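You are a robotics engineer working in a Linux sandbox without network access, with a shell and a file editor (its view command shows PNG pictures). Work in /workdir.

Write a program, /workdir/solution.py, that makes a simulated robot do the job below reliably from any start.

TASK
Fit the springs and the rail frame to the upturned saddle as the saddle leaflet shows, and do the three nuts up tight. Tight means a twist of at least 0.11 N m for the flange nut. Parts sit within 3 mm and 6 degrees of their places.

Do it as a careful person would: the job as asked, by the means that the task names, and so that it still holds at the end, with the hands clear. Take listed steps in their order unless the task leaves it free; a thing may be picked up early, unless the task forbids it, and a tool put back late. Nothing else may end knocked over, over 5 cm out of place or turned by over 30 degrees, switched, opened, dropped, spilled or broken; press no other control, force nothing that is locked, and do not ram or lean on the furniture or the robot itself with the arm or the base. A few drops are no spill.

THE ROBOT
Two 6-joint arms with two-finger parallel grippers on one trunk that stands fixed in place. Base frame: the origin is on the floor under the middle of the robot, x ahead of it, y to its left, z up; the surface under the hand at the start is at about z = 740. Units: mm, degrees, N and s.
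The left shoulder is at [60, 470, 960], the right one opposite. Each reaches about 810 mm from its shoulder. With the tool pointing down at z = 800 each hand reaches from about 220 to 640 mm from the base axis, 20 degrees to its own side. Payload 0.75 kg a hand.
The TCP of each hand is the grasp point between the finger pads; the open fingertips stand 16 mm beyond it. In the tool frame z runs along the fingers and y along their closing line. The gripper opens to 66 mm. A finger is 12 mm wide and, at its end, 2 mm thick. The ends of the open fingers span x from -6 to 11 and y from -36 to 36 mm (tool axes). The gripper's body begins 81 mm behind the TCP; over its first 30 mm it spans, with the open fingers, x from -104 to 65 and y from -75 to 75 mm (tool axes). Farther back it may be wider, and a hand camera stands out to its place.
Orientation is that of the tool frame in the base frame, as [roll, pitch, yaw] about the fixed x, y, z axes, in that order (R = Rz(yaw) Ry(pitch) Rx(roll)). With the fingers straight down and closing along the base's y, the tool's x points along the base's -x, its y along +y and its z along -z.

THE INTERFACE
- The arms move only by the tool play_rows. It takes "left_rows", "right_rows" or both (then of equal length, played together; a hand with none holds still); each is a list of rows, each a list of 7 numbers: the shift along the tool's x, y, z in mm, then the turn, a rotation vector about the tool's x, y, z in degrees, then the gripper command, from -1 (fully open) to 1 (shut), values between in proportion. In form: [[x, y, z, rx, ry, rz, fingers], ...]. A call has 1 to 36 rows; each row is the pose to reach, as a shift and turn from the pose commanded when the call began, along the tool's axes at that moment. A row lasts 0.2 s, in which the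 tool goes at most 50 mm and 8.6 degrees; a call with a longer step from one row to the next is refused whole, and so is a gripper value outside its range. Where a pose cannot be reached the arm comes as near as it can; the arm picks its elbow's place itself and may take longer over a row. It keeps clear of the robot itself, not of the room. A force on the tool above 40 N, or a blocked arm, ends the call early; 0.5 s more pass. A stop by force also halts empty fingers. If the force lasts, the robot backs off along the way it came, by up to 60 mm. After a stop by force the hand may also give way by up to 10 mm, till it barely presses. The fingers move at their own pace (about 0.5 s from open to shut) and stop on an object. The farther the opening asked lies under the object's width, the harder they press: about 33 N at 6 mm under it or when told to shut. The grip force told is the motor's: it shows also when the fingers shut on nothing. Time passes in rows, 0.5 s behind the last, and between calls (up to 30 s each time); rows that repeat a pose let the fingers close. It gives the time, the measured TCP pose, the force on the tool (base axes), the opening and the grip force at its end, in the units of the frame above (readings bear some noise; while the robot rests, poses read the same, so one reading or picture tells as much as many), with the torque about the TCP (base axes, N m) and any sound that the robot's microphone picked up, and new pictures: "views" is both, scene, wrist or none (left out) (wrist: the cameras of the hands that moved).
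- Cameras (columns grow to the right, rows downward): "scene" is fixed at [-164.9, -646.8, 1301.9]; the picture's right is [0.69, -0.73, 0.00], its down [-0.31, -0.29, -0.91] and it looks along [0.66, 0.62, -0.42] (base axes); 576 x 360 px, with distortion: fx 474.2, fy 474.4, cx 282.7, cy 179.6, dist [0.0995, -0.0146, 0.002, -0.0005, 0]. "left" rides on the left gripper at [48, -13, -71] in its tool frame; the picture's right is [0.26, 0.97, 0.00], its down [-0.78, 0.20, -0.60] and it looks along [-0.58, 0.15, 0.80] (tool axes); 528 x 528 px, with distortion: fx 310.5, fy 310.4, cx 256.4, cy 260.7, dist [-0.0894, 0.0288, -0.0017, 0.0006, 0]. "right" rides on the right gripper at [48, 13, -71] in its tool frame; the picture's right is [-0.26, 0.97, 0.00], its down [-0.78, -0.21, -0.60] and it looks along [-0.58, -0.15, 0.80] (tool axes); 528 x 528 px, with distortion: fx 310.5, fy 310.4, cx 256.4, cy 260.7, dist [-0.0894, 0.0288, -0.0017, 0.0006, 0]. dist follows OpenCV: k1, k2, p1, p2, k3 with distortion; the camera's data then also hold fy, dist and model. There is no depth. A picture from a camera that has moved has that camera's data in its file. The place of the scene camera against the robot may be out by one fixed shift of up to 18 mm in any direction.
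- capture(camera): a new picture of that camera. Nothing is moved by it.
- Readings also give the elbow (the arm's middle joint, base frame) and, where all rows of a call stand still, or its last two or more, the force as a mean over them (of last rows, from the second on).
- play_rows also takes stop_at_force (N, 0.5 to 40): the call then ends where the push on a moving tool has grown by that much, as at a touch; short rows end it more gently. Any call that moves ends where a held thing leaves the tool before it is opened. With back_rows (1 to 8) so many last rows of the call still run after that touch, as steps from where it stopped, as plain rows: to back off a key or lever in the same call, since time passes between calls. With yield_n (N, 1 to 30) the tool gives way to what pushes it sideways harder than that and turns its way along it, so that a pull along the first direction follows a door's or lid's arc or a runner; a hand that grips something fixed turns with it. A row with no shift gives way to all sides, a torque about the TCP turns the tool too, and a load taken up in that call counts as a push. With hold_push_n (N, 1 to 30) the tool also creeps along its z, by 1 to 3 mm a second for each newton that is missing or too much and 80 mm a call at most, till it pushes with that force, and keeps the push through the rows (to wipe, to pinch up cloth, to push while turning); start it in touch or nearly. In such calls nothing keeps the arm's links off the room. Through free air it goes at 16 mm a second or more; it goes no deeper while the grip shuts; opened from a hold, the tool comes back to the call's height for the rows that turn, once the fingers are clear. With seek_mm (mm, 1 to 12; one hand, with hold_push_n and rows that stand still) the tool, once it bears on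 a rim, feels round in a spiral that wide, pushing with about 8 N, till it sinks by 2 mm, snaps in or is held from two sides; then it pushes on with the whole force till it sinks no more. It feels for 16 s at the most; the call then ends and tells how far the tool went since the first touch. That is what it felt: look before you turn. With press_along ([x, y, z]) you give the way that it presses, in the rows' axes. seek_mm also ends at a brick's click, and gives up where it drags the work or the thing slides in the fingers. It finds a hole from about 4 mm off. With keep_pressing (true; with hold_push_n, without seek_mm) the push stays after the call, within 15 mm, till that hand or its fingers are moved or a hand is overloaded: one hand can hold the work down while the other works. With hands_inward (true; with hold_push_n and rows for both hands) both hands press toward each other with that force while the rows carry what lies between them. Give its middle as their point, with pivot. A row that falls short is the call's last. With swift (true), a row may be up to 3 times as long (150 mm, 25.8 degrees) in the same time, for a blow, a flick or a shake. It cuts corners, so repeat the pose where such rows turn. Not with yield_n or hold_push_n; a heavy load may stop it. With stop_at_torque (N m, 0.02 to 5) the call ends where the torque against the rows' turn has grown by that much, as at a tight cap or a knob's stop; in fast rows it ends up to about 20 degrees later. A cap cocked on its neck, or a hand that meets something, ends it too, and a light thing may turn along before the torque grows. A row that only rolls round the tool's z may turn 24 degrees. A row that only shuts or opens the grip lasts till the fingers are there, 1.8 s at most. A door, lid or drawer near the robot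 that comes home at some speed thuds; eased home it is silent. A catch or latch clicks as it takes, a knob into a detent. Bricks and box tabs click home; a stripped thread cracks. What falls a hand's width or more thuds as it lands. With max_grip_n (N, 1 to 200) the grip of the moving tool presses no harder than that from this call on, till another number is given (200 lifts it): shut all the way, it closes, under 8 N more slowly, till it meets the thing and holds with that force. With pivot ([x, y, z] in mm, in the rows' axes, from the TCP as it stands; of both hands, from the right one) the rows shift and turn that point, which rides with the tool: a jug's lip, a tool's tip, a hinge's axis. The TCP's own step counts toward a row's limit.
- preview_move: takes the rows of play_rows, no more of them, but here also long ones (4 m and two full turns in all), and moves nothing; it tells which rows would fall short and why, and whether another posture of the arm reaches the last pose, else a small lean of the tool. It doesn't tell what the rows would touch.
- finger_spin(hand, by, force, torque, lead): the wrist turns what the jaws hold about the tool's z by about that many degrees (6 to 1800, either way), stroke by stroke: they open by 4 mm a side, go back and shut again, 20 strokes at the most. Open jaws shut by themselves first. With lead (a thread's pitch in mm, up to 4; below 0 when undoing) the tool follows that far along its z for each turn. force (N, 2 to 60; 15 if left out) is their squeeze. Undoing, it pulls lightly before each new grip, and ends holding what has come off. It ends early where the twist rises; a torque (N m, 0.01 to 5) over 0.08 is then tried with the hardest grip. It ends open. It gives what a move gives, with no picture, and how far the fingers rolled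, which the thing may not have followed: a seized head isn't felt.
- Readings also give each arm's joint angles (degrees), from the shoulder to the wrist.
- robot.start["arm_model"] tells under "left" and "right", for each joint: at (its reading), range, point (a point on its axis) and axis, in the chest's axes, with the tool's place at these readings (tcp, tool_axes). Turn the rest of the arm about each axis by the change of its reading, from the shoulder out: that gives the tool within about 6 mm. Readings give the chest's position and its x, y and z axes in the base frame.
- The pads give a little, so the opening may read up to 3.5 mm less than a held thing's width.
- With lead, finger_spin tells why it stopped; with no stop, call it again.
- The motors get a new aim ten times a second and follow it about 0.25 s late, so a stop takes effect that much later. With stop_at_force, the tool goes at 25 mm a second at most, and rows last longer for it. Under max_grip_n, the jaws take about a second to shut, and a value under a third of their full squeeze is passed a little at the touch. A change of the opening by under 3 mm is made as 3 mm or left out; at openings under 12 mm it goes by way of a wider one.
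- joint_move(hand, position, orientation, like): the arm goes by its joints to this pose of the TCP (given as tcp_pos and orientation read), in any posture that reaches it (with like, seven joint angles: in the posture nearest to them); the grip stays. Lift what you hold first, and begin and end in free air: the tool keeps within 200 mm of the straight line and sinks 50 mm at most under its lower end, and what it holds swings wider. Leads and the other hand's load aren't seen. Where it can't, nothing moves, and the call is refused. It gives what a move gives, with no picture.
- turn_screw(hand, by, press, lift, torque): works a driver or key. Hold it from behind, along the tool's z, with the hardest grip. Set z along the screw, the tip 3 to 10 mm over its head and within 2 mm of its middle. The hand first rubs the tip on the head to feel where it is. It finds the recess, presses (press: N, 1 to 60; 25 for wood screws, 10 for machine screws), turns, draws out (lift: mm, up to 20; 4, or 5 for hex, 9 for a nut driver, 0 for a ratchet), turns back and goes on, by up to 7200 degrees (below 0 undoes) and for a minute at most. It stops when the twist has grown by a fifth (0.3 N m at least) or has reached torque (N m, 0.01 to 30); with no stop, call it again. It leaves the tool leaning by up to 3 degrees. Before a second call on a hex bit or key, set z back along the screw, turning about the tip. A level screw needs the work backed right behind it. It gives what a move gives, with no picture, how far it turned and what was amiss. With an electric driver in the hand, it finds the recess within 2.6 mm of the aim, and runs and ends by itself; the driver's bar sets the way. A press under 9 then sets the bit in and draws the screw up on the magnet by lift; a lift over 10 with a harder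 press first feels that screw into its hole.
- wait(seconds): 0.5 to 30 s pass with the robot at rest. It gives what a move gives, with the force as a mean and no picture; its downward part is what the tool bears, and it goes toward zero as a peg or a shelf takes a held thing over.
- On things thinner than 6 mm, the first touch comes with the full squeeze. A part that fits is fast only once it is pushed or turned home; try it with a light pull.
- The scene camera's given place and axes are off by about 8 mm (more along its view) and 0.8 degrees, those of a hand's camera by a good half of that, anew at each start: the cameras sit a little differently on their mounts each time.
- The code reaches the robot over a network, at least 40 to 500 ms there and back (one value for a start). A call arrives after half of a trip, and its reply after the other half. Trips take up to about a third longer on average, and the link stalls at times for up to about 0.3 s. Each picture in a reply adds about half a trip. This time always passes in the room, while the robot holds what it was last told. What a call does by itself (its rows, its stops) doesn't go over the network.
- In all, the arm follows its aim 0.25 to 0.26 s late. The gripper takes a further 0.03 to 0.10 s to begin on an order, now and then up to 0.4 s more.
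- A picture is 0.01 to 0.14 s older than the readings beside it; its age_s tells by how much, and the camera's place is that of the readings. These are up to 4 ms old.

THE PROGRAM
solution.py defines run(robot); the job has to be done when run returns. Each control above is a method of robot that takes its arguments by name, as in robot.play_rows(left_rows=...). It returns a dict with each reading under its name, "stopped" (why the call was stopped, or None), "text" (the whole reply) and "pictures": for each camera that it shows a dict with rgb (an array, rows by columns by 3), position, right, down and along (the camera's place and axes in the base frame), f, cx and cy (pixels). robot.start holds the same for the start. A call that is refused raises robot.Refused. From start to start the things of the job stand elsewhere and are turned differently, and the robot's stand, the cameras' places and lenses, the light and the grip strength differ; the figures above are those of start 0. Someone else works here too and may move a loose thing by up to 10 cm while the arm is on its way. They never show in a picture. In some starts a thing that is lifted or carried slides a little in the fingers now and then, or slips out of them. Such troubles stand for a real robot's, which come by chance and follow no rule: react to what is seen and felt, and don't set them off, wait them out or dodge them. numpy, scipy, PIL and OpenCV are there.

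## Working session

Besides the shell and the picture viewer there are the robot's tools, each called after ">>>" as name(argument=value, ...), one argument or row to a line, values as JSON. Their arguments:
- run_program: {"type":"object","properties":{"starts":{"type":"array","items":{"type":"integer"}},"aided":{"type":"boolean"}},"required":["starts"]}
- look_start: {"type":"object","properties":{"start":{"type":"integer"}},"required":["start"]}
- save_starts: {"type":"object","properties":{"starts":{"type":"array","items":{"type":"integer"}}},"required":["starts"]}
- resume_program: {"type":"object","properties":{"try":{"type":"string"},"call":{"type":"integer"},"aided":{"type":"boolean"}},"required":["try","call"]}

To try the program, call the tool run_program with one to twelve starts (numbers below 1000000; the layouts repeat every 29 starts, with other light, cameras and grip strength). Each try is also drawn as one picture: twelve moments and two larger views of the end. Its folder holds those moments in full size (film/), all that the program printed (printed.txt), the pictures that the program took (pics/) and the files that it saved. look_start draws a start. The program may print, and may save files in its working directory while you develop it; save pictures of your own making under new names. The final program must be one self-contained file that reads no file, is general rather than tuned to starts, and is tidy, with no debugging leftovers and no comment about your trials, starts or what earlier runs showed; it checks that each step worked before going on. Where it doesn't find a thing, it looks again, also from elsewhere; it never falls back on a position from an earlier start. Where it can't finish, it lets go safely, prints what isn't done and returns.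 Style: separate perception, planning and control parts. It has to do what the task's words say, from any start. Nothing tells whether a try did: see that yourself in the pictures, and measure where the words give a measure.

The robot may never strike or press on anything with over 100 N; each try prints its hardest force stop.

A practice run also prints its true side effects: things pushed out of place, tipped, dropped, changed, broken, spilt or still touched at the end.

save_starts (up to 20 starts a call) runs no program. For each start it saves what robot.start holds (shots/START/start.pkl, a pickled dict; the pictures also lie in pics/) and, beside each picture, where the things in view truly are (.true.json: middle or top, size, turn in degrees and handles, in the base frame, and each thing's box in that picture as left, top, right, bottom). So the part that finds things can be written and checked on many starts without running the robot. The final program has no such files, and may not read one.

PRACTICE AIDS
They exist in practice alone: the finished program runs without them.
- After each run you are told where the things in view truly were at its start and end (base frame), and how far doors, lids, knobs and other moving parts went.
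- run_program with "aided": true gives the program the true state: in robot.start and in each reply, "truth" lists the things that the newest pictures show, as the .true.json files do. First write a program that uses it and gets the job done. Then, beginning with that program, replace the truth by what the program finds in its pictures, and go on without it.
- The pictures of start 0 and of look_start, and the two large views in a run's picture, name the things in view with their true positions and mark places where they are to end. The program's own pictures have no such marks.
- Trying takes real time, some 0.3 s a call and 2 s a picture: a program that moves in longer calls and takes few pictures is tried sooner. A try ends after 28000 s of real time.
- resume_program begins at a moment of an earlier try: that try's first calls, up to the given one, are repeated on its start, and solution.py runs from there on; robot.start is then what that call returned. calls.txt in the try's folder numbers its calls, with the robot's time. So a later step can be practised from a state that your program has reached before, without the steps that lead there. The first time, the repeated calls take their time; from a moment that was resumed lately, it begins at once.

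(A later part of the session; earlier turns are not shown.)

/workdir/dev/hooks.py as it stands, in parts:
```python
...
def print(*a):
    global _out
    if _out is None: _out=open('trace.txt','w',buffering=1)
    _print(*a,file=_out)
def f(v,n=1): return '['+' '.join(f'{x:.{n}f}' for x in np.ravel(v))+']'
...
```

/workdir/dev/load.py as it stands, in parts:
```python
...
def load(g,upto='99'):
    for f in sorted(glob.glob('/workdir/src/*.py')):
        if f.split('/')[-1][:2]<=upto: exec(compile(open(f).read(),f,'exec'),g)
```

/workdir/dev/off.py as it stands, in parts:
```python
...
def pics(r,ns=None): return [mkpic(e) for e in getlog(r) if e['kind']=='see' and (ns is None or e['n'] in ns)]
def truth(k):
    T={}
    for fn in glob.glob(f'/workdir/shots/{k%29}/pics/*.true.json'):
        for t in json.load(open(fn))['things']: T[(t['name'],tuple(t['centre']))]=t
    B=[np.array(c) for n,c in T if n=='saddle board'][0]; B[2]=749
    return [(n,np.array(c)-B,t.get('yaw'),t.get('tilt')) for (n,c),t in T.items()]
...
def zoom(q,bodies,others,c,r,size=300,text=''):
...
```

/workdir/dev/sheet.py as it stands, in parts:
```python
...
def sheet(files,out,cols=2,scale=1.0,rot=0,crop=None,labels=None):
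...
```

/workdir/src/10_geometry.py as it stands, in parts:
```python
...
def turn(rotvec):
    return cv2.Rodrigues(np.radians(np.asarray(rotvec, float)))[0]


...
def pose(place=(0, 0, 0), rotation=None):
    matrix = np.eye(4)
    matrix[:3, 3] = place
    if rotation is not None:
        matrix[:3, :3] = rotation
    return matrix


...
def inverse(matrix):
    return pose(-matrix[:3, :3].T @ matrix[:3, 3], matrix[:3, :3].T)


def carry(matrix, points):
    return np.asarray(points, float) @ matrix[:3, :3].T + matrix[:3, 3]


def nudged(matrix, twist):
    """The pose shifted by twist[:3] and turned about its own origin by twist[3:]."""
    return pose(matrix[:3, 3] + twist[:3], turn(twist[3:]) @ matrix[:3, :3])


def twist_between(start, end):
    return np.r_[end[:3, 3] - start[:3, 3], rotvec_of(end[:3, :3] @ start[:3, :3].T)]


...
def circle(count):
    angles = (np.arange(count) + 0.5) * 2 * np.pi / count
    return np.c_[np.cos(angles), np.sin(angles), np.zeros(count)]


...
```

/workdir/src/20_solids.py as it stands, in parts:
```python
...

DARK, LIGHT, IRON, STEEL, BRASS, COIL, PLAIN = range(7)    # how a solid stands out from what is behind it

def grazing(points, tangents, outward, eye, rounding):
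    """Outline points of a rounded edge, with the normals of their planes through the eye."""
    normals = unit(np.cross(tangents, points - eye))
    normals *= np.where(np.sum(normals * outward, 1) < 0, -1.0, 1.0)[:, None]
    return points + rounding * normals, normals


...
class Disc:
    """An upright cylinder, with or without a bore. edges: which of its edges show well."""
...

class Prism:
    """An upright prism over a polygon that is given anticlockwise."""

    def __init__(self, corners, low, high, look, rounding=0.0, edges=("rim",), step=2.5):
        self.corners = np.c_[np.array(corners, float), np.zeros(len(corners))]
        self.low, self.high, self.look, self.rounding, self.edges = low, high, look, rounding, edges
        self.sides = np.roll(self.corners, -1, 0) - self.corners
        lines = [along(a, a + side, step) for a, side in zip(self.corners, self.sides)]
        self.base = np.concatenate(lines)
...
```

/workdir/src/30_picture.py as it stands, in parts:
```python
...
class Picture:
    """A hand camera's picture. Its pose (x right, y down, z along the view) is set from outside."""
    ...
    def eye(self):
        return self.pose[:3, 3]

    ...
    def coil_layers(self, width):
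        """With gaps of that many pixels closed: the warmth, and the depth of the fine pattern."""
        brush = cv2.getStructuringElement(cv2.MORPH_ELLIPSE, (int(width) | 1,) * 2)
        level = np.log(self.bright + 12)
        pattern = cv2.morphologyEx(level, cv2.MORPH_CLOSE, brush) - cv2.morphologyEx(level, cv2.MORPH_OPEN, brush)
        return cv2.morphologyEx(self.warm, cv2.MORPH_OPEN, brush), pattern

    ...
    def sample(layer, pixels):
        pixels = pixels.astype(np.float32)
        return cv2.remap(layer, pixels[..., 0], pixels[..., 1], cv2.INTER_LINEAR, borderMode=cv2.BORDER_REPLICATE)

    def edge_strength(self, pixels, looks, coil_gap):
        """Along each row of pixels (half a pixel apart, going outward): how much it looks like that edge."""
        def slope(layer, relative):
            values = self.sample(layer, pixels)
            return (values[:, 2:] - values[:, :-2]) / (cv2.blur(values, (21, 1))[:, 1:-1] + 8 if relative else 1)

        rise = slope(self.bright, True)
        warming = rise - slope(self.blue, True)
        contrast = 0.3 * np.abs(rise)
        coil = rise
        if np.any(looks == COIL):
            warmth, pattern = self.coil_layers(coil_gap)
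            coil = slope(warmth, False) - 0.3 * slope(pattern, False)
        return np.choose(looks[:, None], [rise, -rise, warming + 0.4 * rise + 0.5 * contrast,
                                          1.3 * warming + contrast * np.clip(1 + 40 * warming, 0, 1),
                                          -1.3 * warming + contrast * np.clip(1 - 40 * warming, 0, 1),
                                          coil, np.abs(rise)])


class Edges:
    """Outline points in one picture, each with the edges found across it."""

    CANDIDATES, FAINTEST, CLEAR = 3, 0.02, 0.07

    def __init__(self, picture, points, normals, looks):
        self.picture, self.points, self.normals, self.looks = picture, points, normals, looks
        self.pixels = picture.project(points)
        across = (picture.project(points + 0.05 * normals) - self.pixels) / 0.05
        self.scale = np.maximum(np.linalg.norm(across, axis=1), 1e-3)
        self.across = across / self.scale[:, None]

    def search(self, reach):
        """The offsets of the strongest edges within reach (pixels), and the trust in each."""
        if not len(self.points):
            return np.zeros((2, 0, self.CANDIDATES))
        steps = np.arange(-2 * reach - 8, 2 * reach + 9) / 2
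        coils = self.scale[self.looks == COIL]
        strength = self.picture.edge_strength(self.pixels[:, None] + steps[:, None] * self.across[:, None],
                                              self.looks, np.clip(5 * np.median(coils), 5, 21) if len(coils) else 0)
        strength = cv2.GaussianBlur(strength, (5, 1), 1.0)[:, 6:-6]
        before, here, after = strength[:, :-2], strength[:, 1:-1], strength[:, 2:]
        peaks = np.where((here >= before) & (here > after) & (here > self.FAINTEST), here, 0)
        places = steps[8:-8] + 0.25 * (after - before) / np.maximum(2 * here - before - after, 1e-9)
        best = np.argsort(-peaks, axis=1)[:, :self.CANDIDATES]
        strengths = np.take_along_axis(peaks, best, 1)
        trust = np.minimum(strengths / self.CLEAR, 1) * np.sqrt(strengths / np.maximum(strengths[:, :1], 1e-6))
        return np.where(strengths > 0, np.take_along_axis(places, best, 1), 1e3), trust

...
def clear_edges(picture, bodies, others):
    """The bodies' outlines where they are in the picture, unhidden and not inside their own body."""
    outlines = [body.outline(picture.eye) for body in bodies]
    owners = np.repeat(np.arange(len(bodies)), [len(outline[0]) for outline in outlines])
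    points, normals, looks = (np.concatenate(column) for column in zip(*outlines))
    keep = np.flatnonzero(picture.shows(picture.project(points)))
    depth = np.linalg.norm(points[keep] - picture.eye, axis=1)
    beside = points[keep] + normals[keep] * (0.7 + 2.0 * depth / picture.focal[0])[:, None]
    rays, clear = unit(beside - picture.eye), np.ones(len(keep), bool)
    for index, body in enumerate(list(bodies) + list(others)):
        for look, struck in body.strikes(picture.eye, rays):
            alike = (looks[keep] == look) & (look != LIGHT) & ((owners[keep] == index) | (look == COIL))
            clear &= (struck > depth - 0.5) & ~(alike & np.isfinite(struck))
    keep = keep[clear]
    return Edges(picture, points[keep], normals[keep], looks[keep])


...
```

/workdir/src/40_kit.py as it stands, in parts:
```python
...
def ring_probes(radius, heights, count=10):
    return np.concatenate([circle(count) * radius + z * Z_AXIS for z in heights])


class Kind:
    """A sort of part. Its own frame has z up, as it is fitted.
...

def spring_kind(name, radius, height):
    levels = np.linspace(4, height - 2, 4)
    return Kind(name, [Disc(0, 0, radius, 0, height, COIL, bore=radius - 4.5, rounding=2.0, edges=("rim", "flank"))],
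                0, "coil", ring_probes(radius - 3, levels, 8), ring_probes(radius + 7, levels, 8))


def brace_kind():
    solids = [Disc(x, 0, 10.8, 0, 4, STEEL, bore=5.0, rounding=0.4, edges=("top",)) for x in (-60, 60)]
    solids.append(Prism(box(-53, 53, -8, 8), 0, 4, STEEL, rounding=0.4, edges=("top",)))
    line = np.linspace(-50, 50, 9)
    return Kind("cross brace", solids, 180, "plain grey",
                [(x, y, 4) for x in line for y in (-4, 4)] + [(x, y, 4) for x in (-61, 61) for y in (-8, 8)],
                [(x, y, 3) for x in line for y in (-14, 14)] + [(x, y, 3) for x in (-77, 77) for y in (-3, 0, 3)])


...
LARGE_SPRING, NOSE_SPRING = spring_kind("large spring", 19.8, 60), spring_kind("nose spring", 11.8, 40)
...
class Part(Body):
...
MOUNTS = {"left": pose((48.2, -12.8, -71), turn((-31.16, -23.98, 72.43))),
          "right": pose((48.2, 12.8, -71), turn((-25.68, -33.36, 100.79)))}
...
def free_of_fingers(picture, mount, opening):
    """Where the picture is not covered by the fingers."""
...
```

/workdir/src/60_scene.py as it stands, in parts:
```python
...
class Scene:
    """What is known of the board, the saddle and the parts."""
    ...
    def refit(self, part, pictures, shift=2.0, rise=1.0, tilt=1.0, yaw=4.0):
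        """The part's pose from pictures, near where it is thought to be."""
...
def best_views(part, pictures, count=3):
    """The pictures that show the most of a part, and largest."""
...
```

View /workdir/tmp/a.png

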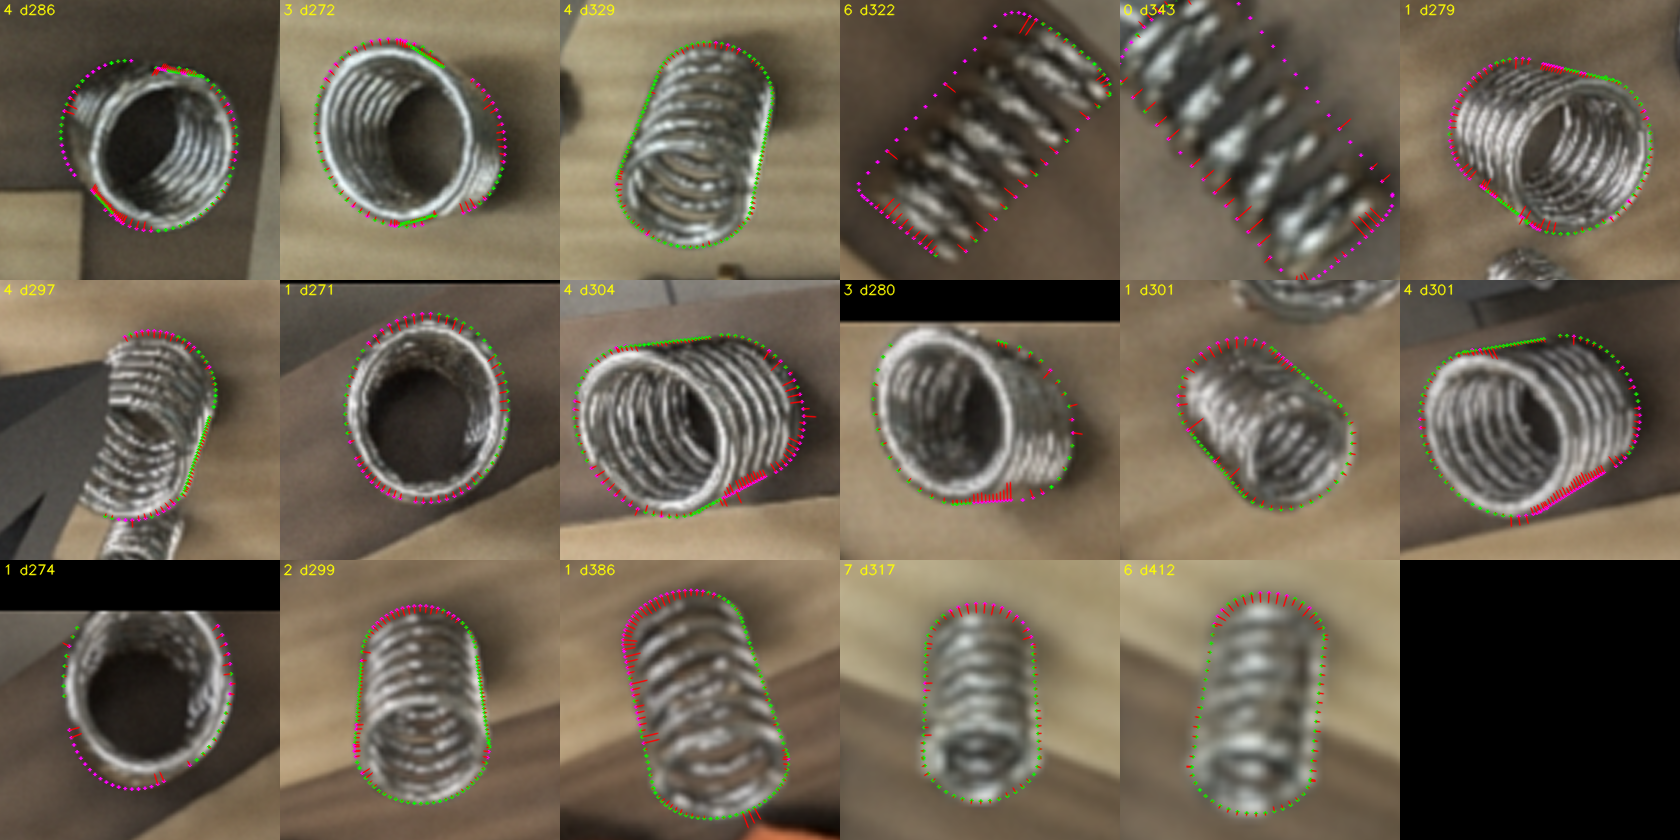

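```bash
cd /workdir; python - <<'E'
s=open('src/20_solids.py').read()
s=s.replace("DARK, LIGHT, IRON, STEEL, BRASS, COIL, PLAIN = range(7)","DARK, LIGHT, IRON, STEEL, BRASS, COIL, WIRE, PLAIN = range(8)")
s=s.replace('''class Prism:''','''class EndCoils:
    """The bright middle line of whichever end coil of a spring faces the eye."""

    look = WIRE

    def __init__(self, radius, low, high):
        self.radius, self.low, self.high = radius, low, high
        self.ring = circle(int(round(np.pi * radius)))

    def outline(self, eye):
        points = self.radius * self.ring + (self.high if eye[2] > (self.low + self.high) / 2 else self.low) * Z_AXIS
        return grazing(points, np.cross(Z_AXIS, self.ring), self.ring, eye, 0)

    def strike(self, eye, rays):
        return np.full(len(rays), np.inf)

    def surface(self):
        return np.zeros((0, 3)), np.zeros(0)


class Prism:''')
open('src/20_solids.py','w').write(s)
s=open('src/30_picture.py').read()
a=s.index('    def edge_strength'); b=s.index('class Edges')
s=s[:a]+'''    def edge_strength(self, pixels, looks, grain):
        """Along each row of pixels (half a grain apart, going outward): how much it looks like that edge."""
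        def slope(layer, relative):
            values = self.sample(layer, pixels)
            return (values[:, 2:] - values[:, :-2]) / (cv2.blur(values, (21, 1))[:, 1:-1] + 8 if relative else 1)

        def soft(layer):
            return cv2.GaussianBlur(layer, (0, 0), 0.7 * grain)

        rise = coil = wire = slope(self.bright, True)
        warming = rise - slope(self.blue, True)
        contrast = 0.3 * np.abs(rise)
        if np.any((looks == COIL) | (looks == WIRE)):
            warmth, pattern = self.coil_layers(np.clip(7 * grain, 7, 25))
            coil = 1.5 * slope(soft(warmth), False) - 0.4 * slope(soft(pattern), False)
            shine = np.log(self.sample(soft(self.blue), pixels) + 20)
            wire = 0.5 * (shine - cv2.blur(shine, (15, 1)))[:, 1:-1]
        return np.choose(looks[:, None], [rise, -rise, warming + 0.4 * rise + 0.5 * contrast,
                                          1.3 * warming + contrast * np.clip(1 + 40 * warming, 0, 1),
                                          -1.3 * warming + contrast * np.clip(1 - 40 * warming, 0, 1),
                                          coil, wire, np.abs(rise)])


'''+s[b:]
s=s.replace('''        self.scale = np.maximum(np.linalg.norm(across, axis=1), 1e-3)
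        self.across = across / self.scale[:, None]
''','''        scale, rough = np.maximum(np.linalg.norm(across, axis=1), 1e-3), (looks == COIL) | (looks == WIRE)
        self.grain = max(1.0, 0.9 * np.median(scale[rough])) if rough.any() else 1.0    # springs have no fine outline
        self.scale = scale / np.where(rough, self.grain, 1.0)
        self.across = across / self.scale[:, None]
''')
s=s.replace('''        coils = self.scale[self.looks == COIL]
''','').replace("self.looks, np.clip(5 * np.median(coils), 5, 21) if len(coils) else 0)","self.looks, self.grain)")
s=s.replace('''            clear &= (struck > depth - 0.5) & ~(alike & np.isfinite(struck))
''','''            behind = (struck > depth - 0.5) | ((looks[keep] == WIRE) & (owners[keep] == index))
            clear &= behind & ~(alike & np.isfinite(struck))
''')
open('src/30_picture.py','w').write(s)
s=open('src/40_kit.py').read()
a=s.index('def spring_kind'); b=s.index('def brace_kind')
s=s[:a]+'''def spring_kind(name, radius, height):
    """Its outline is a little inside its true size, because the chrome mirrors the wood at its edges."""
    levels = np.linspace(4, height - 2, 4)
    solids = [Disc(0, 0, radius - 0.9, 1.5, height - 0.3, COIL, bore=radius - 4.5, rounding=2.0, edges=("rim", "flank")),
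              EndCoils(radius - 2.5, 2, height - 2)]
    kind = Kind(name, solids, 0, "coil", ring_probes(radius - 3, levels, 8), ring_probes(radius + 7, levels, 8))
    kind.radius, kind.height = radius, height
    return kind


'''+s[b:]
open('src/40_kit.py','w').write(s)
E
cat > dev/t_spring.py <<'E'
from off import *
ims=[]; res={}
V=pickle.load(open('/workdir/tmp/V11.pkl','rb')); Rs,ts,X,G=pickle.load(open('/workdir/tmp/geo1.pkl','rb'))
P11=[]
for i,(r,R,t) in enumerate(zip(V,Rs,ts)):
    s=r['side']; q=Picture(r['pictures'][s]); q.rgb=r['pictures'][s]['rgb']; q.pose=pose(t-(480,10,749),R); q.n=i; q.free=free_of_fingers(q,nudged(MOUNTS[s],np.array([1.3,-1.5,-2.7,0,0,0] if s=='left' else [-3,1.7,-5.2,0,0,0])),r[s+'_opening']); P11.append(q)
for r in ['start11','007_start3','007_start7','007_start0']:
    Ps=pics(r) if r!='start11' else P11; S=Scene(); T=truth(int(r.split('start')[1]))
    for n,c,yaw,tilt in T:
        if 'spring' in n and 'cup' not in n:
            k=LARGE_SPRING if 'large' in n else NOSE_SPRING
            R=np.eye(3) if tilt<45 else turn(90*Y_AXIS)
            p=Part(k,pose(c-R[:,2]*k.height/2,R))
            for q in best_views(p,Ps,2):
                ims.append(zoom(q,[p],[],c,k.height*.75,280))
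                E=clear_edges(q,[p],[]); off,tr=E.search(4); w=tr/(1+(off/2.5)**2)**2; b=w.argmax(1); o=off[np.arange(len(b)),b]/E.scale; w=w.max(1)
                z=carry(inverse(p.pose),E.points)[:,2]
                for nm,m in (('wire',E.looks==WIRE),('foot',(E.looks==COIL)&(z<5.5)),('top',(E.looks==COIL)&(z>k.height-5)),('flank',(E.looks==COIL)&(z>6)&(z<k.height-6))):
                    if m.sum() and tilt<45: res.setdefault((k.name,nm),[]).append((np.average(o[m],weights=w[m]+1e-9),w[m].mean()))
                ft=S.refit(p,[q],3,1,3); print(r,k.name,q.n,f(twist_between(p.pose,ft.pose)),f(carry(ft.pose,(0,0,k.height))-carry(p.pose,(0,0,k.height))),round(ft.share,2))
for k,v in res.items(): print(k,np.mean(v,0),np.std(v,0))
sheet(ims,'/workdir/tmp/a.png',6)
E
python dev/t_spring.py
```

```text
start11 large spring 37 [-0.0 0.9 1.4 -0.7 -0.5 0.0] [-0.6 1.6 1.4] 0.73
start11 large spring 33 [-0.7 0.3 1.3 -1.5 2.8 0.0] [2.3 1.9 1.2] 0.66
start11 large spring 34 [0.2 0.6 -0.1 -1.2 -0.3 0.0] [-0.1 1.9 -0.1] 0.63
start11 large spring 36 [0.3 0.3 0.3 -1.2 -0.1 0.0] [0.3 1.5 0.3] 0.62
start11 nose spring 38 [1.5 0.7 -0.0 0.1 -1.3 0.0] [0.6 0.6 -0.0] 0.8
start11 nose spring 19 [1.0 1.7 0.1 0.7 -1.0 0.0] [0.3 1.2 0.1] 0.74
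007_start3 large spring 4 [-0.6 0.4 0.1 0.1 -0.2 0.0] [-0.7 0.3 0.1] 0.57
007_start3 large spring 3 [1.1 -1.0 -0.2 -0.5 -1.2 0.0] [-0.1 -0.5 -0.2] 0.73
007_start3 large spring 4 [-0.4 1.0 0.4 0.2 0.3 0.0] [-0.1 0.9 0.4] 0.61
007_start3 nose spring 6 [-1.1 -0.2 0.4 -0.0 0.7 -1.3] [-1.1 -1.0 -0.1] 0.39
007_start3 nose spring 0 [-2.2 2.6 0.4 0.0 1.5 1.3] [-2.2 3.5 -0.6] 0.34
007_start7 large spring 1 [0.7 -0.4 0.0 -1.2 -0.9 0.0] [-0.2 0.8 -0.0] 0.64
007_start7 large spring 4 [0.8 1.0 -0.1 -0.7 0.2 0.0] [1.0 1.7 -0.1] 0.64
007_start7 large spring 1 [0.3 -0.2 -0.0 0.2 -0.3 0.0] [0.1 -0.3 -0.0] 0.88
007_start7 large spring 4 [-1.0 -2.3 -0.6 -1.0 0.8 0.0] [-0.1 -1.2 -0.6] 0.78
007_start7 nose spring 3 [-0.5 -0.5 0.3 0.3 0.9 0.0] [0.1 -0.8 0.3] 0.7
007_start7 nose spring 1 [0.5 -0.3 0.1 -1.8 0.1 0.0] [0.6 0.9 0.1] 0.69
007_start0 large spring 4 [-0.5 0.5 -0.2 1.6 0.4 0.0] [-0.1 -1.2 -0.2] 0.75
007_start0 large spring 1 [-1.5 1.8 0.2 2.0 1.3 0.0] [-0.2 -0.3 0.2] 0.72
007_start0 large spring 2 [0.7 1.0 0.2 1.1 -0.1 0.0] [0.6 -0.2 0.2] 0.65
007_start0 large spring 1 [0.8 1.6 0.2 2.1 0.4 0.0] [1.2 -0.6 0.2] 0.7
007_start0 nose spring 7 [0.2 -0.1 0.2 0.2 0.9 0.0] [0.8 -0.2 0.2] 0.61
007_start0 nose spring 6 [0.3 -0.1 0.3 0.9 0.8 0.0] [0.9 -0.7 0.3] 0.65
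('large spring', 'wire') [0.04 0.67] [0.13 0.15]
('large spring', 'foot') [-0.32  0.71] [0.55 0.19]
('large spring', 'top') [0.46 0.75] [0.32 0.16]
('large spring', 'flank') [0.54 0.66] [0.62 0.12]
('nose spring', 'wire') [0.19 0.72] [0.17 0.1 ]
('nose spring', 'foot') [-0.17  0.76] [0.37 0.13]
('nose spring', 'top') [0.63 0.77] [0.33 0.07]
('nose spring', 'flank') [0.44 0.73] [0.56 0.1 ]
```

View /workdir/tmp/a.png

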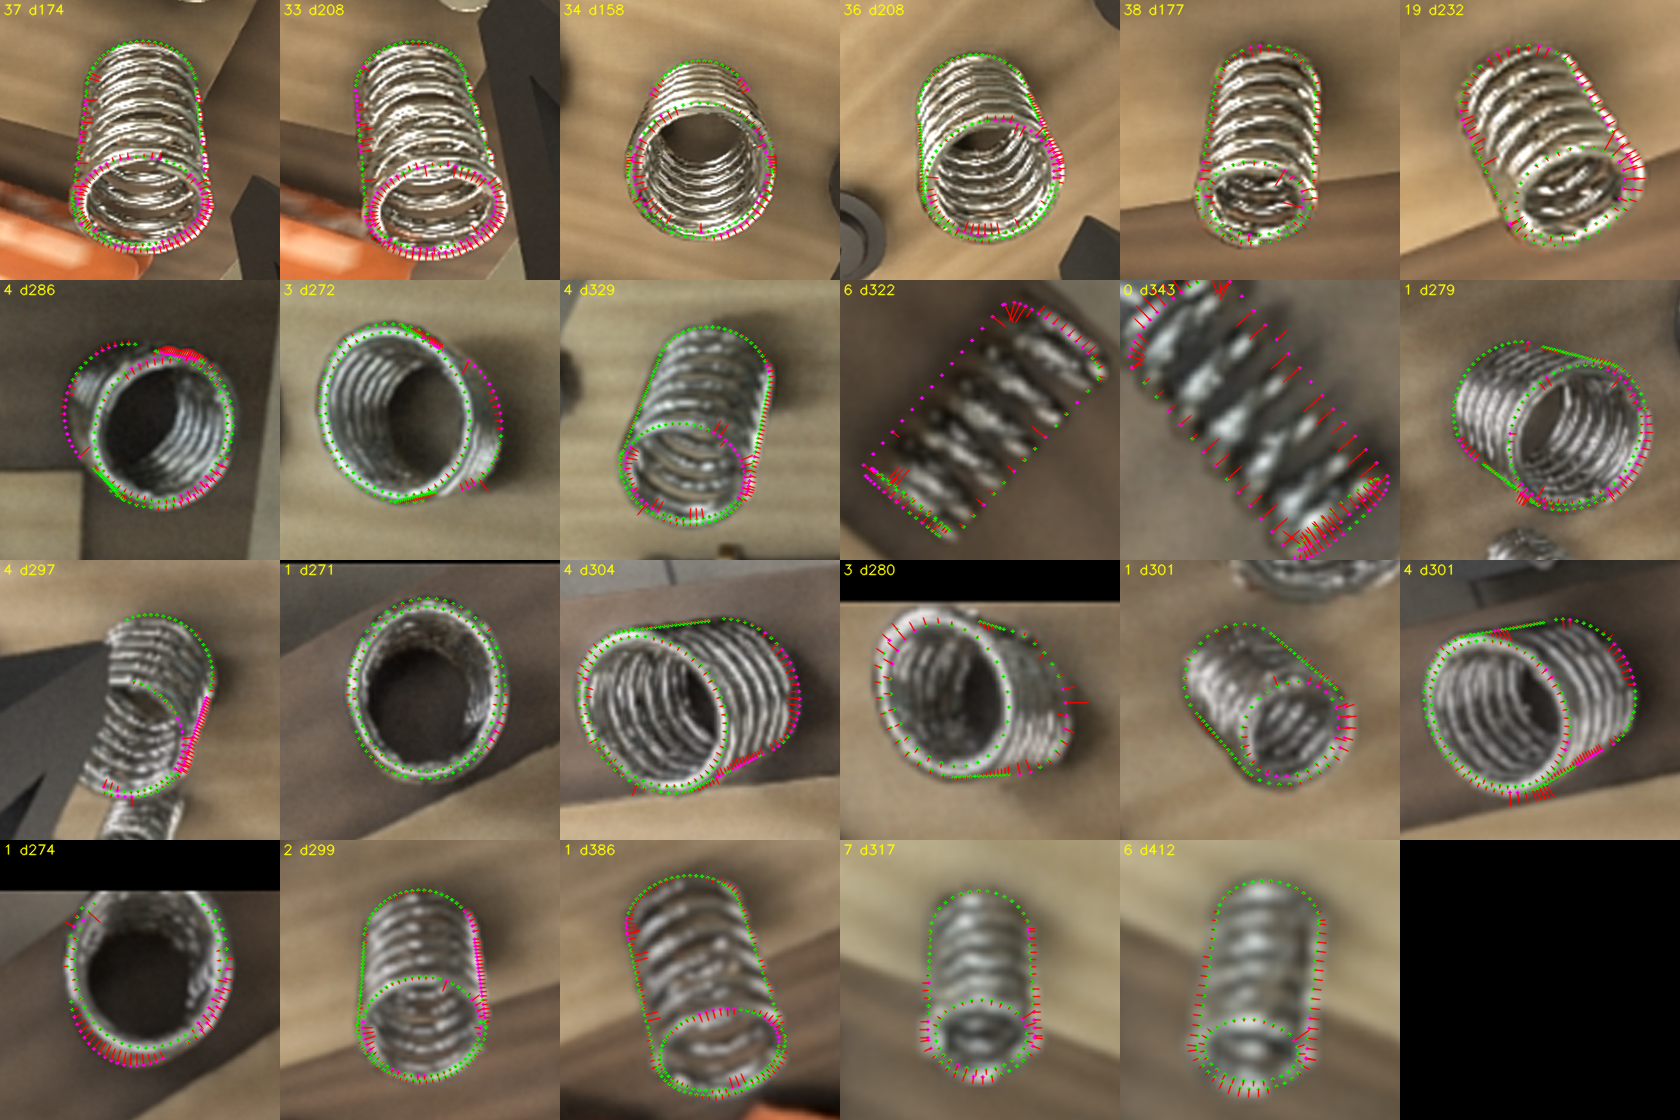

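```bash
cd /workdir && ls -la . src dev && wc -l src/*.py && cat solution.py && cat src/10_geometry.py src/20_solids.py
```

```text
.:
total 44
drwxr-xr-x 10 agent agent 4096 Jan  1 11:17 .
drwxr-xr-x 22 root  root  4096 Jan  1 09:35 ..
drwxr-xr-x  3 agent agent 4096 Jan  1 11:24 dev
drwxr-xr-x  3 agent agent 4096 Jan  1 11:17 old
drwxr-xr-x  2 agent agent 4096 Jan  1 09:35 pics
drwxr-xr-x 10 agent agent 4096 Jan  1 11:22 runs
drwxr-xr-x 42 agent agent 4096 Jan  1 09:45 shots
-rw-r--r--  1 agent agent 1451 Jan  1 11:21 solution.py
drwxr-xr-x  2 agent agent 4096 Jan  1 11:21 src
drwxr-xr-x  3 agent agent 4096 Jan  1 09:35 start0
drwxr-xr-x  2 agent agent 4096 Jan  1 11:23 tmp

dev:
total 80
drwxr-xr-x  3 agent agent 4096 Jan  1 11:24 .
drwxr-xr-x 10 agent agent 4096 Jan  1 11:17 ..
drwxr-xr-x  2 agent agent 4096 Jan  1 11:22 __pycache__
-rw-r--r--  1 agent agent 1795 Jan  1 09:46 base.py
-rw-r--r--  1 agent agent 1015 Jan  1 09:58 click.py
-rw-r--r--  1 agent agent  645 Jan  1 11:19 draw.py
-rw-r--r--  1 agent agent  766 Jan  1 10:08 err.py
-rw-r--r--  1 agent agent 3007 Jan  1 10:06 fingerfit.py
-rw-r--r--  1 agent agent 5245 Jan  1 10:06 geo.py
-rw-r--r--  1 agent agent 3924 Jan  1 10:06 geofit.py
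-rw-r--r--  1 agent agent 2838 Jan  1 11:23 hooks.py
-rw-r--r--  1 agent agent 1456 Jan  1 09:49 kin.py
-rw-r--r--  1 agent agent  308 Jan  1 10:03 load.py
-rw-r--r--  1 agent agent 1964 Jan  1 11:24 off.py
-rw-r--r--  1 agent agent 5742 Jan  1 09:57 sfm.py
-rw-r--r--  1 agent agent  693 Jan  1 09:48 sheet.py
-rw-r--r--  1 agent agent  625 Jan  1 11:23 t_detect.py
-rw-r--r--  1 agent agent 1713 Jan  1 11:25 t_spring.py

src:
total 84
drwxr-xr-x  2 agent agent  4096 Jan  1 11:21 .
drwxr-xr-x 10 agent agent  4096 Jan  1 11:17 ..
-rw-r--r--  1 agent agent  2605 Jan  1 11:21 10_geometry.py
-rw-r--r--  1 agent agent 10099 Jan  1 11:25 20_solids.py
-rw-r--r--  1 agent agent 12800 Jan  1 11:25 30_picture.py
-rw-r--r--  1 agent agent  9497 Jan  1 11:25 40_kit.py
-rw-r--r--  1 agent agent  6506 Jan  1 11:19 50_kinematics.py
-rw-r--r--  1 agent agent  8361 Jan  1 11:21 60_scene.py
-rw-r--r--  1 agent agent  3409 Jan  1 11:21 70_planning.py
-rw-r--r--  1 agent agent  6829 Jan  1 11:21 80_arm.py
  100 src/10_geometry.py
  216 src/20_solids.py
  251 src/30_picture.py
  180 src/40_kit.py
  127 src/50_kinematics.py
  152 src/60_scene.py
   69 src/70_planning.py
  153 src/80_arm.py
 1248 total
import sys; sys.path.insert(0,'/workdir/dev')
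import load; load.load(globals(),'80')
import hooks; from hooks import f
hooks.install(globals())
def run(robot):
    try: main(robot)
    finally: hooks.dump()
def main(robot):
    scene=Scene(); arms=[Arm(robot,s,scene) for s in ('left','right')]
    pics=[]
    for A,sg in zip(arms,(1,-1)): A.picture()
    arms[1].jump(tool_at(np.array([300,-380,990.]),0))
    for A,sg in zip(arms,(1,-1)):
        for k,(x,y) in enumerate([(450,40),(450,-80),(450,160)]):
            T=viewpoint(A,np.array([x,y,770.]),330) if sg>0 else viewpoint(A,np.array([*carry(inverse(arms[0].errors.base),(-25,20,0))[:2],770]),330,20*k)
            if k==0: A.jump(T); A._play([A.aim],A.grip,views='wrist')
            else: A.follow(straight_path(A,A.tool,T),look=True)
            if A.find_board(): break
        else: print('no board'); return
        print(A.side,'board at',f(inverse(A.errors.base)[:3,3]),'mount',f(twist_between(MOUNTS[A.side],A.mount)))
        pics.append(A.see())
        for x,y in [(-90,150),(70,130),(70,310),(-110,320)] if sg>0 else [(-90,-120),(80,-40),(70,-240),(-100,-300)]:
            T=viewpoint(A,np.array([x,y,10.]),300)
            if T is None: print('no view',x,y); continue
            pics.append(A.go(T,look=True))
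        print(A.side,'mount',f(twist_between(MOUNTS[A.side],A.mount)),'offset',f(A.errors.offset,2))
        A.go(tool_at(carry(A.errors.base,(300,380*sg,990.)),0))
import copy
import itertools
from functools import cached_property

import cv2
import numpy as np
from scipy.interpolate import CubicSpline
from scipy.spatial import ConvexHull
from scipy.spatial.transform import Rotation


# ======================================================================================
# Geometry (mm and degrees; a pose is a 4 x 4 matrix)
# ======================================================================================

X_AXIS, Y_AXIS, Z_AXIS = np.eye(3)


def unit(v):
    v = np.asarray(v, float)
    return v / np.maximum(np.linalg.norm(v, axis=-1, keepdims=True), 1e-9)


def length(v):
    return float(np.linalg.norm(v))


def turn(rotvec):
    return cv2.Rodrigues(np.radians(np.asarray(rotvec, float)))[0]


def rotvec_of(matrix):
    return Rotation.from_matrix(matrix[:3, :3]).as_rotvec(degrees=True)


def pose(place=(0, 0, 0), rotation=None):
    matrix = np.eye(4)
    matrix[:3, 3] = place
    if rotation is not None:
        matrix[:3, :3] = rotation
    return matrix


def flat_pose(x, y, z, yaw=0.0):
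    return pose((x, y, z), turn(yaw * Z_AXIS))


def inverse(matrix):
    return pose(-matrix[:3, :3].T @ matrix[:3, 3], matrix[:3, :3].T)


def carry(matrix, points):
    return np.asarray(points, float) @ matrix[:3, :3].T + matrix[:3, 3]


def nudged(matrix, twist):
    """The pose shifted by twist[:3] and turned about its own origin by twist[3:]."""
    return pose(matrix[:3, 3] + twist[:3], turn(twist[3:]) @ matrix[:3, :3])


def twist_between(start, end):
    return np.r_[end[:3, 3] - start[:3, 3], rotvec_of(end[:3, :3] @ start[:3, :3].T)]


def shifted(matrix, shift):
    return pose(matrix[:3, 3] + shift, matrix[:3, :3])


def turned_about(matrix, point, rotvec):
    rotation = turn(rotvec)
    return pose(point + rotation @ (matrix[:3, 3] - point), rotation @ matrix[:3, :3])


def angle_between(a, b):
    return float(np.degrees(np.arctan2(length(np.cross(a, b)), np.dot(a, b))))


def swing(a, b):
    """The shortest rotation vector that takes direction a to direction b."""
    return unit(np.cross(a, b)) * angle_between(a, b)


def bearing(v):
    return float(np.degrees(np.arctan2(v[1], v[0])))


def wrapped(angle, period=360.0):
    return (angle + period / 2) % period - period / 2


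def circle(count):
    angles = (np.arange(count) + 0.5) * 2 * np.pi / count
    return np.c_[np.cos(angles), np.sin(angles), np.zeros(count)]


def along(start, end, step):
    count = max(1, int(round(length(np.subtract(end, start)) / step)))
    return start + (np.arange(count)[:, None] + 0.5) / count * np.subtract(end, start)


# ======================================================================================
# Solids: each gives its outline as seen from an eye, and where rays strike it
# ======================================================================================

DARK, LIGHT, IRON, STEEL, BRASS, COIL, WIRE, PLAIN = range(8)    # how a solid stands out from what is behind it


def grazing(points, tangents, outward, eye, rounding):
    """Outline points of a rounded edge, with the normals of their planes through the eye."""
    normals = unit(np.cross(tangents, points - eye))
    normals *= np.where(np.sum(normals * outward, 1) < 0, -1.0, 1.0)[:, None]
    return points + rounding * normals, normals


def wall_outline(base, outward, low, high, eye, rounding):
    """The outline of an upright wall: its far edge where it faces the eye, else its near one."""
    near, far = (high, low) if eye[2] > (low + high) / 2 else (low, high)
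    facing = np.sum((eye - base) * outward, 1) > 0
    points = base - rounding * outward
    heights = np.where(facing, far, near)
    points[:, 2] = heights + rounding * np.sign((low + high) / 2 - heights)
    return (*grazing(points, np.cross(Z_AXIS, outward), outward, eye, rounding), facing)


def slab_span(eye, rays, low, high):
    rise = np.where(np.abs(rays[:, 2]) < 1e-6, 1e-6, rays[:, 2])
    a, b = (low - eye[2]) / rise, (high - eye[2]) / rise
    return np.maximum(np.minimum(a, b), 0.0), np.maximum(a, b)


class Rod:
    def __init__(self, start, end, radius, look, step=2.5):
        self.start, self.end = np.array(start, float), np.array(end, float)
        self.radius, self.look = radius, look
        self.axis, self.span = unit(self.end - self.start), length(self.end - self.start)
        self.line = along(self.start, self.end, step)

    def outline(self, eye):
        side = unit(np.cross(self.axis, self.line - eye))
        normals = np.r_[side, -side]
        return np.r_[self.line, self.line] + self.radius * normals, normals

    def strike(self, eye, rays):
        offset, slant = self.start - eye, rays @ self.axis
        place = (slant * (rays @ offset) - offset @ self.axis) / np.maximum(1 - slant ** 2, 1e-6)
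        nearest = offset + np.clip(place, 0, self.span)[:, None] * self.axis
        depth = np.sum(nearest * rays, 1)
        gap = np.sum(nearest ** 2, 1) - depth ** 2
        return np.where((gap < self.radius ** 2) & (depth > 0), depth, np.inf)

    def surface(self):
        return self.line, np.full(len(self.line), self.radius)


class Disc:
    """An upright cylinder, with or without a bore. edges: which of its edges show well."""

    def __init__(self, x, y, radius, low, high, look, bore=0.0, rounding=0.0, edges=("rim",), step=2.0):
        self.centre, self.radius, self.low, self.high = np.array([x, y, 0.0]), radius, low, high
        self.look, self.bore, self.rounding, self.edges = look, bore, rounding, edges
        self.ring = circle(max(10, int(round(2 * np.pi * radius / step))))
        self.flank = Rod((x, y, low), (x, y, high), radius, look)

    def outline(self, eye):
        pieces = [(np.zeros((0, 3)), np.zeros((0, 3)))]
        if "rim" in self.edges or "top" in self.edges:
            points, normals, facing = wall_outline(self.centre + self.radius * self.ring, self.ring,
                                                   self.low, self.high, eye, self.rounding)
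            keep = np.ones_like(facing) if "rim" in self.edges else ~facing
            pieces.append((points[keep], normals[keep]))
        if "flank" in self.edges and length((eye - self.centre)[:2]) > 2 * self.radius:
            pieces.append(self.flank.outline(eye))
        if "bore" in self.edges:
            ring = circle(16)
            pieces.append(wall_outline(self.centre + self.bore * ring, -ring, self.low, self.high, eye, 0)[:2])
        return tuple(np.concatenate(column) for column in zip(*pieces))

    def strike(self, eye, rays):
        enter, leave = slab_span(eye, rays, self.low, self.high)
        offset, flat = (eye - self.centre)[:2], rays[:, :2]
        speed, lead = np.maximum(np.sum(flat ** 2, 1), 1e-9), flat @ offset

        def radius2(depth):
            return offset @ offset + 2 * lead * depth + speed * depth ** 2

        nearest = np.clip(-lead / speed, enter, np.maximum(leave, enter))
        struck = (leave > enter) & (radius2(nearest) < self.radius ** 2)
        struck &= np.maximum(radius2(enter), radius2(leave)) > self.bore ** 2
        side = (-lead - np.sqrt(np.maximum(lead ** 2 - speed * (offset @ offset - self.radius ** 2), 0))) / speed
        return np.where(struck, np.maximum(enter, side), np.inf)

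    def surface(self):
        levels = np.linspace(self.low, self.high, 2 + int((self.high - self.low) / 6))
        rings = [self.centre + self.radius * self.ring[::2] + z * Z_AXIS for z in levels]
        rings.append(self.centre + self.radius / 2 * self.ring[::3] + self.high * Z_AXIS)
        points = np.concatenate(rings)
        return points, np.zeros(len(points))


class EndCoils:
    """The bright middle line of whichever end coil of a spring faces the eye."""

    look = WIRE

    def __init__(self, radius, low, high):
        self.radius, self.low, self.high = radius, low, high
        self.ring = circle(int(round(np.pi * radius)))

    def outline(self, eye):
        points = self.radius * self.ring + (self.high if eye[2] > (self.low + self.high) / 2 else self.low) * Z_AXIS
        return grazing(points, np.cross(Z_AXIS, self.ring), self.ring, eye, 0)

    def strike(self, eye, rays):
        return np.full(len(rays), np.inf)

    def surface(self):
        return np.zeros((0, 3)), np.zeros(0)


class Prism:
    """An upright prism over a polygon that is given anticlockwise."""

    def __init__(self, corners, low, high, look, rounding=0.0, edges=("rim",), step=2.5):
        self.corners = np.c_[np.array(corners, float), np.zeros(len(corners))]
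        self.low, self.high, self.look, self.rounding, self.edges = low, high, look, rounding, edges
        self.sides = np.roll(self.corners, -1, 0) - self.corners
        lines = [along(a, a + side, step) for a, side in zip(self.corners, self.sides)]
        self.base = np.concatenate(lines)
        self.outward = np.repeat(unit(np.cross(self.sides, Z_AXIS)), [len(line) for line in lines], 0)

    def outline(self, eye):
        points, normals, facing = wall_outline(self.base, self.outward, self.low, self.high, eye, self.rounding)
        keep = np.full(len(points), "rim" in self.edges) | (~facing & ("top" in self.edges))
        return points[keep], normals[keep]

    def covers(self, points):
        above = self.corners[:, 1] > points[:, 1:2]
        run = self.sides[:, 0] / np.where(np.abs(self.sides[:, 1]) < 1e-9, 1e-9, self.sides[:, 1])
        crossing = self.corners[:, 0] + (points[:, 1:2] - self.corners[:, 1]) * run > points[:, :1]
        return np.sum((above != np.roll(above, -1, 1)) & crossing, 1) % 2 == 1

    def strike(self, eye, rays):
        enter, leave = slab_span(eye, rays, self.low, self.high)
        struck = np.full(len(rays), np.inf)
        for share in (1.0, 0.5, 0.0):
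            depth = enter + share * (leave - enter)
            struck = np.where((leave > enter) & self.covers(eye + depth[:, None] * rays), depth, struck)
        return struck

    def surface(self):
        points = np.r_[self.base + self.low * Z_AXIS, self.base + self.high * Z_AXIS]
        return points, np.zeros(len(points))


class Skirt:
    """The saddle's wall, whose top is a round bead along a closed curve."""

    look = DARK

    def __init__(self, half_curve, height, radius, count=200):
        half = np.array(half_curve, float)
        knots = np.r_[half, half[-2::-1] * (-1, 1)]
        steps = np.r_[0, np.cumsum(np.linalg.norm(np.diff(knots, axis=0), axis=1))]
        spline = CubicSpline(steps, knots, bc_type="periodic")
        places = np.arange(count) * steps[-1] / count
        self.line = np.c_[spline(places), np.full(count, height)]
        self.tangents = unit(np.c_[spline(places, 1), np.zeros(count)])
        self.outward = np.cross(self.tangents, Z_AXIS)
        self.height, self.radius = height, radius
        self.outer = Prism((self.line + radius * self.outward)[::4, :2], 0, height, DARK)
        self.inner = Prism((self.line - radius * self.outward)[::4, :2], 0, height, DARK)

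    def outline(self, eye):
        sight = unit(self.line - eye)
        lean = np.sum(sight * self.outward, 1)
        side = np.sign(lean)[:, None] * self.outward
        points, normals = grazing(self.line, self.tangents, side, eye, self.radius)
        keep = (lean > 0.2) | (lean < -0.08)
        return points[keep], normals[keep]

    def strike(self, eye, rays):
        enter, leave = slab_span(eye, rays, 0.0, self.height)
        top, foot = eye + enter[:, None] * rays, eye + leave[:, None] * rays
        floor = top + (foot - top) * 0.3
        inside = self.inner.covers(top) & self.inner.covers(floor)
        struck = (self.outer.covers(top) | self.outer.covers(floor) | self.outer.covers(foot)) & ~inside
        return np.where(struck & (leave > enter), enter, np.inf)

    def surface(self):
        return self.line, np.full(len(self.line), self.radius)


class Hull:
    """The convex hull of some points; it only hides and obstructs."""

    def __init__(self, points):
        self.planes = np.unique(np.round(ConvexHull(points).equations, 6), axis=0)

    def hides(self, eye, rays, margin):
        height, rate = self.planes[:, :3] @ eye + self.planes[:, 3] - margin, rays @ self.planes[:, :3].T
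        depth = -height / np.where(np.abs(rate) < 1e-9, 1e-9, rate)
        return np.where(rate < 0, depth, 0).max(1) < np.where(rate >= 0, depth, np.inf).min(1)

    def distance(self, points):
        return (points @ self.planes[:, :3].T + self.planes[:, 3]).max(-1)


def box(x0, x1, y0, y1):
    return [(x0, y0), (x1, y0), (x1, y1), (x0, y1)]


def mirrored(half):
    """A polygon or point set from its half at x >= 0."""
    return list(half) + [(-x, y) for x, y in half[::-1] if x > 0]
```

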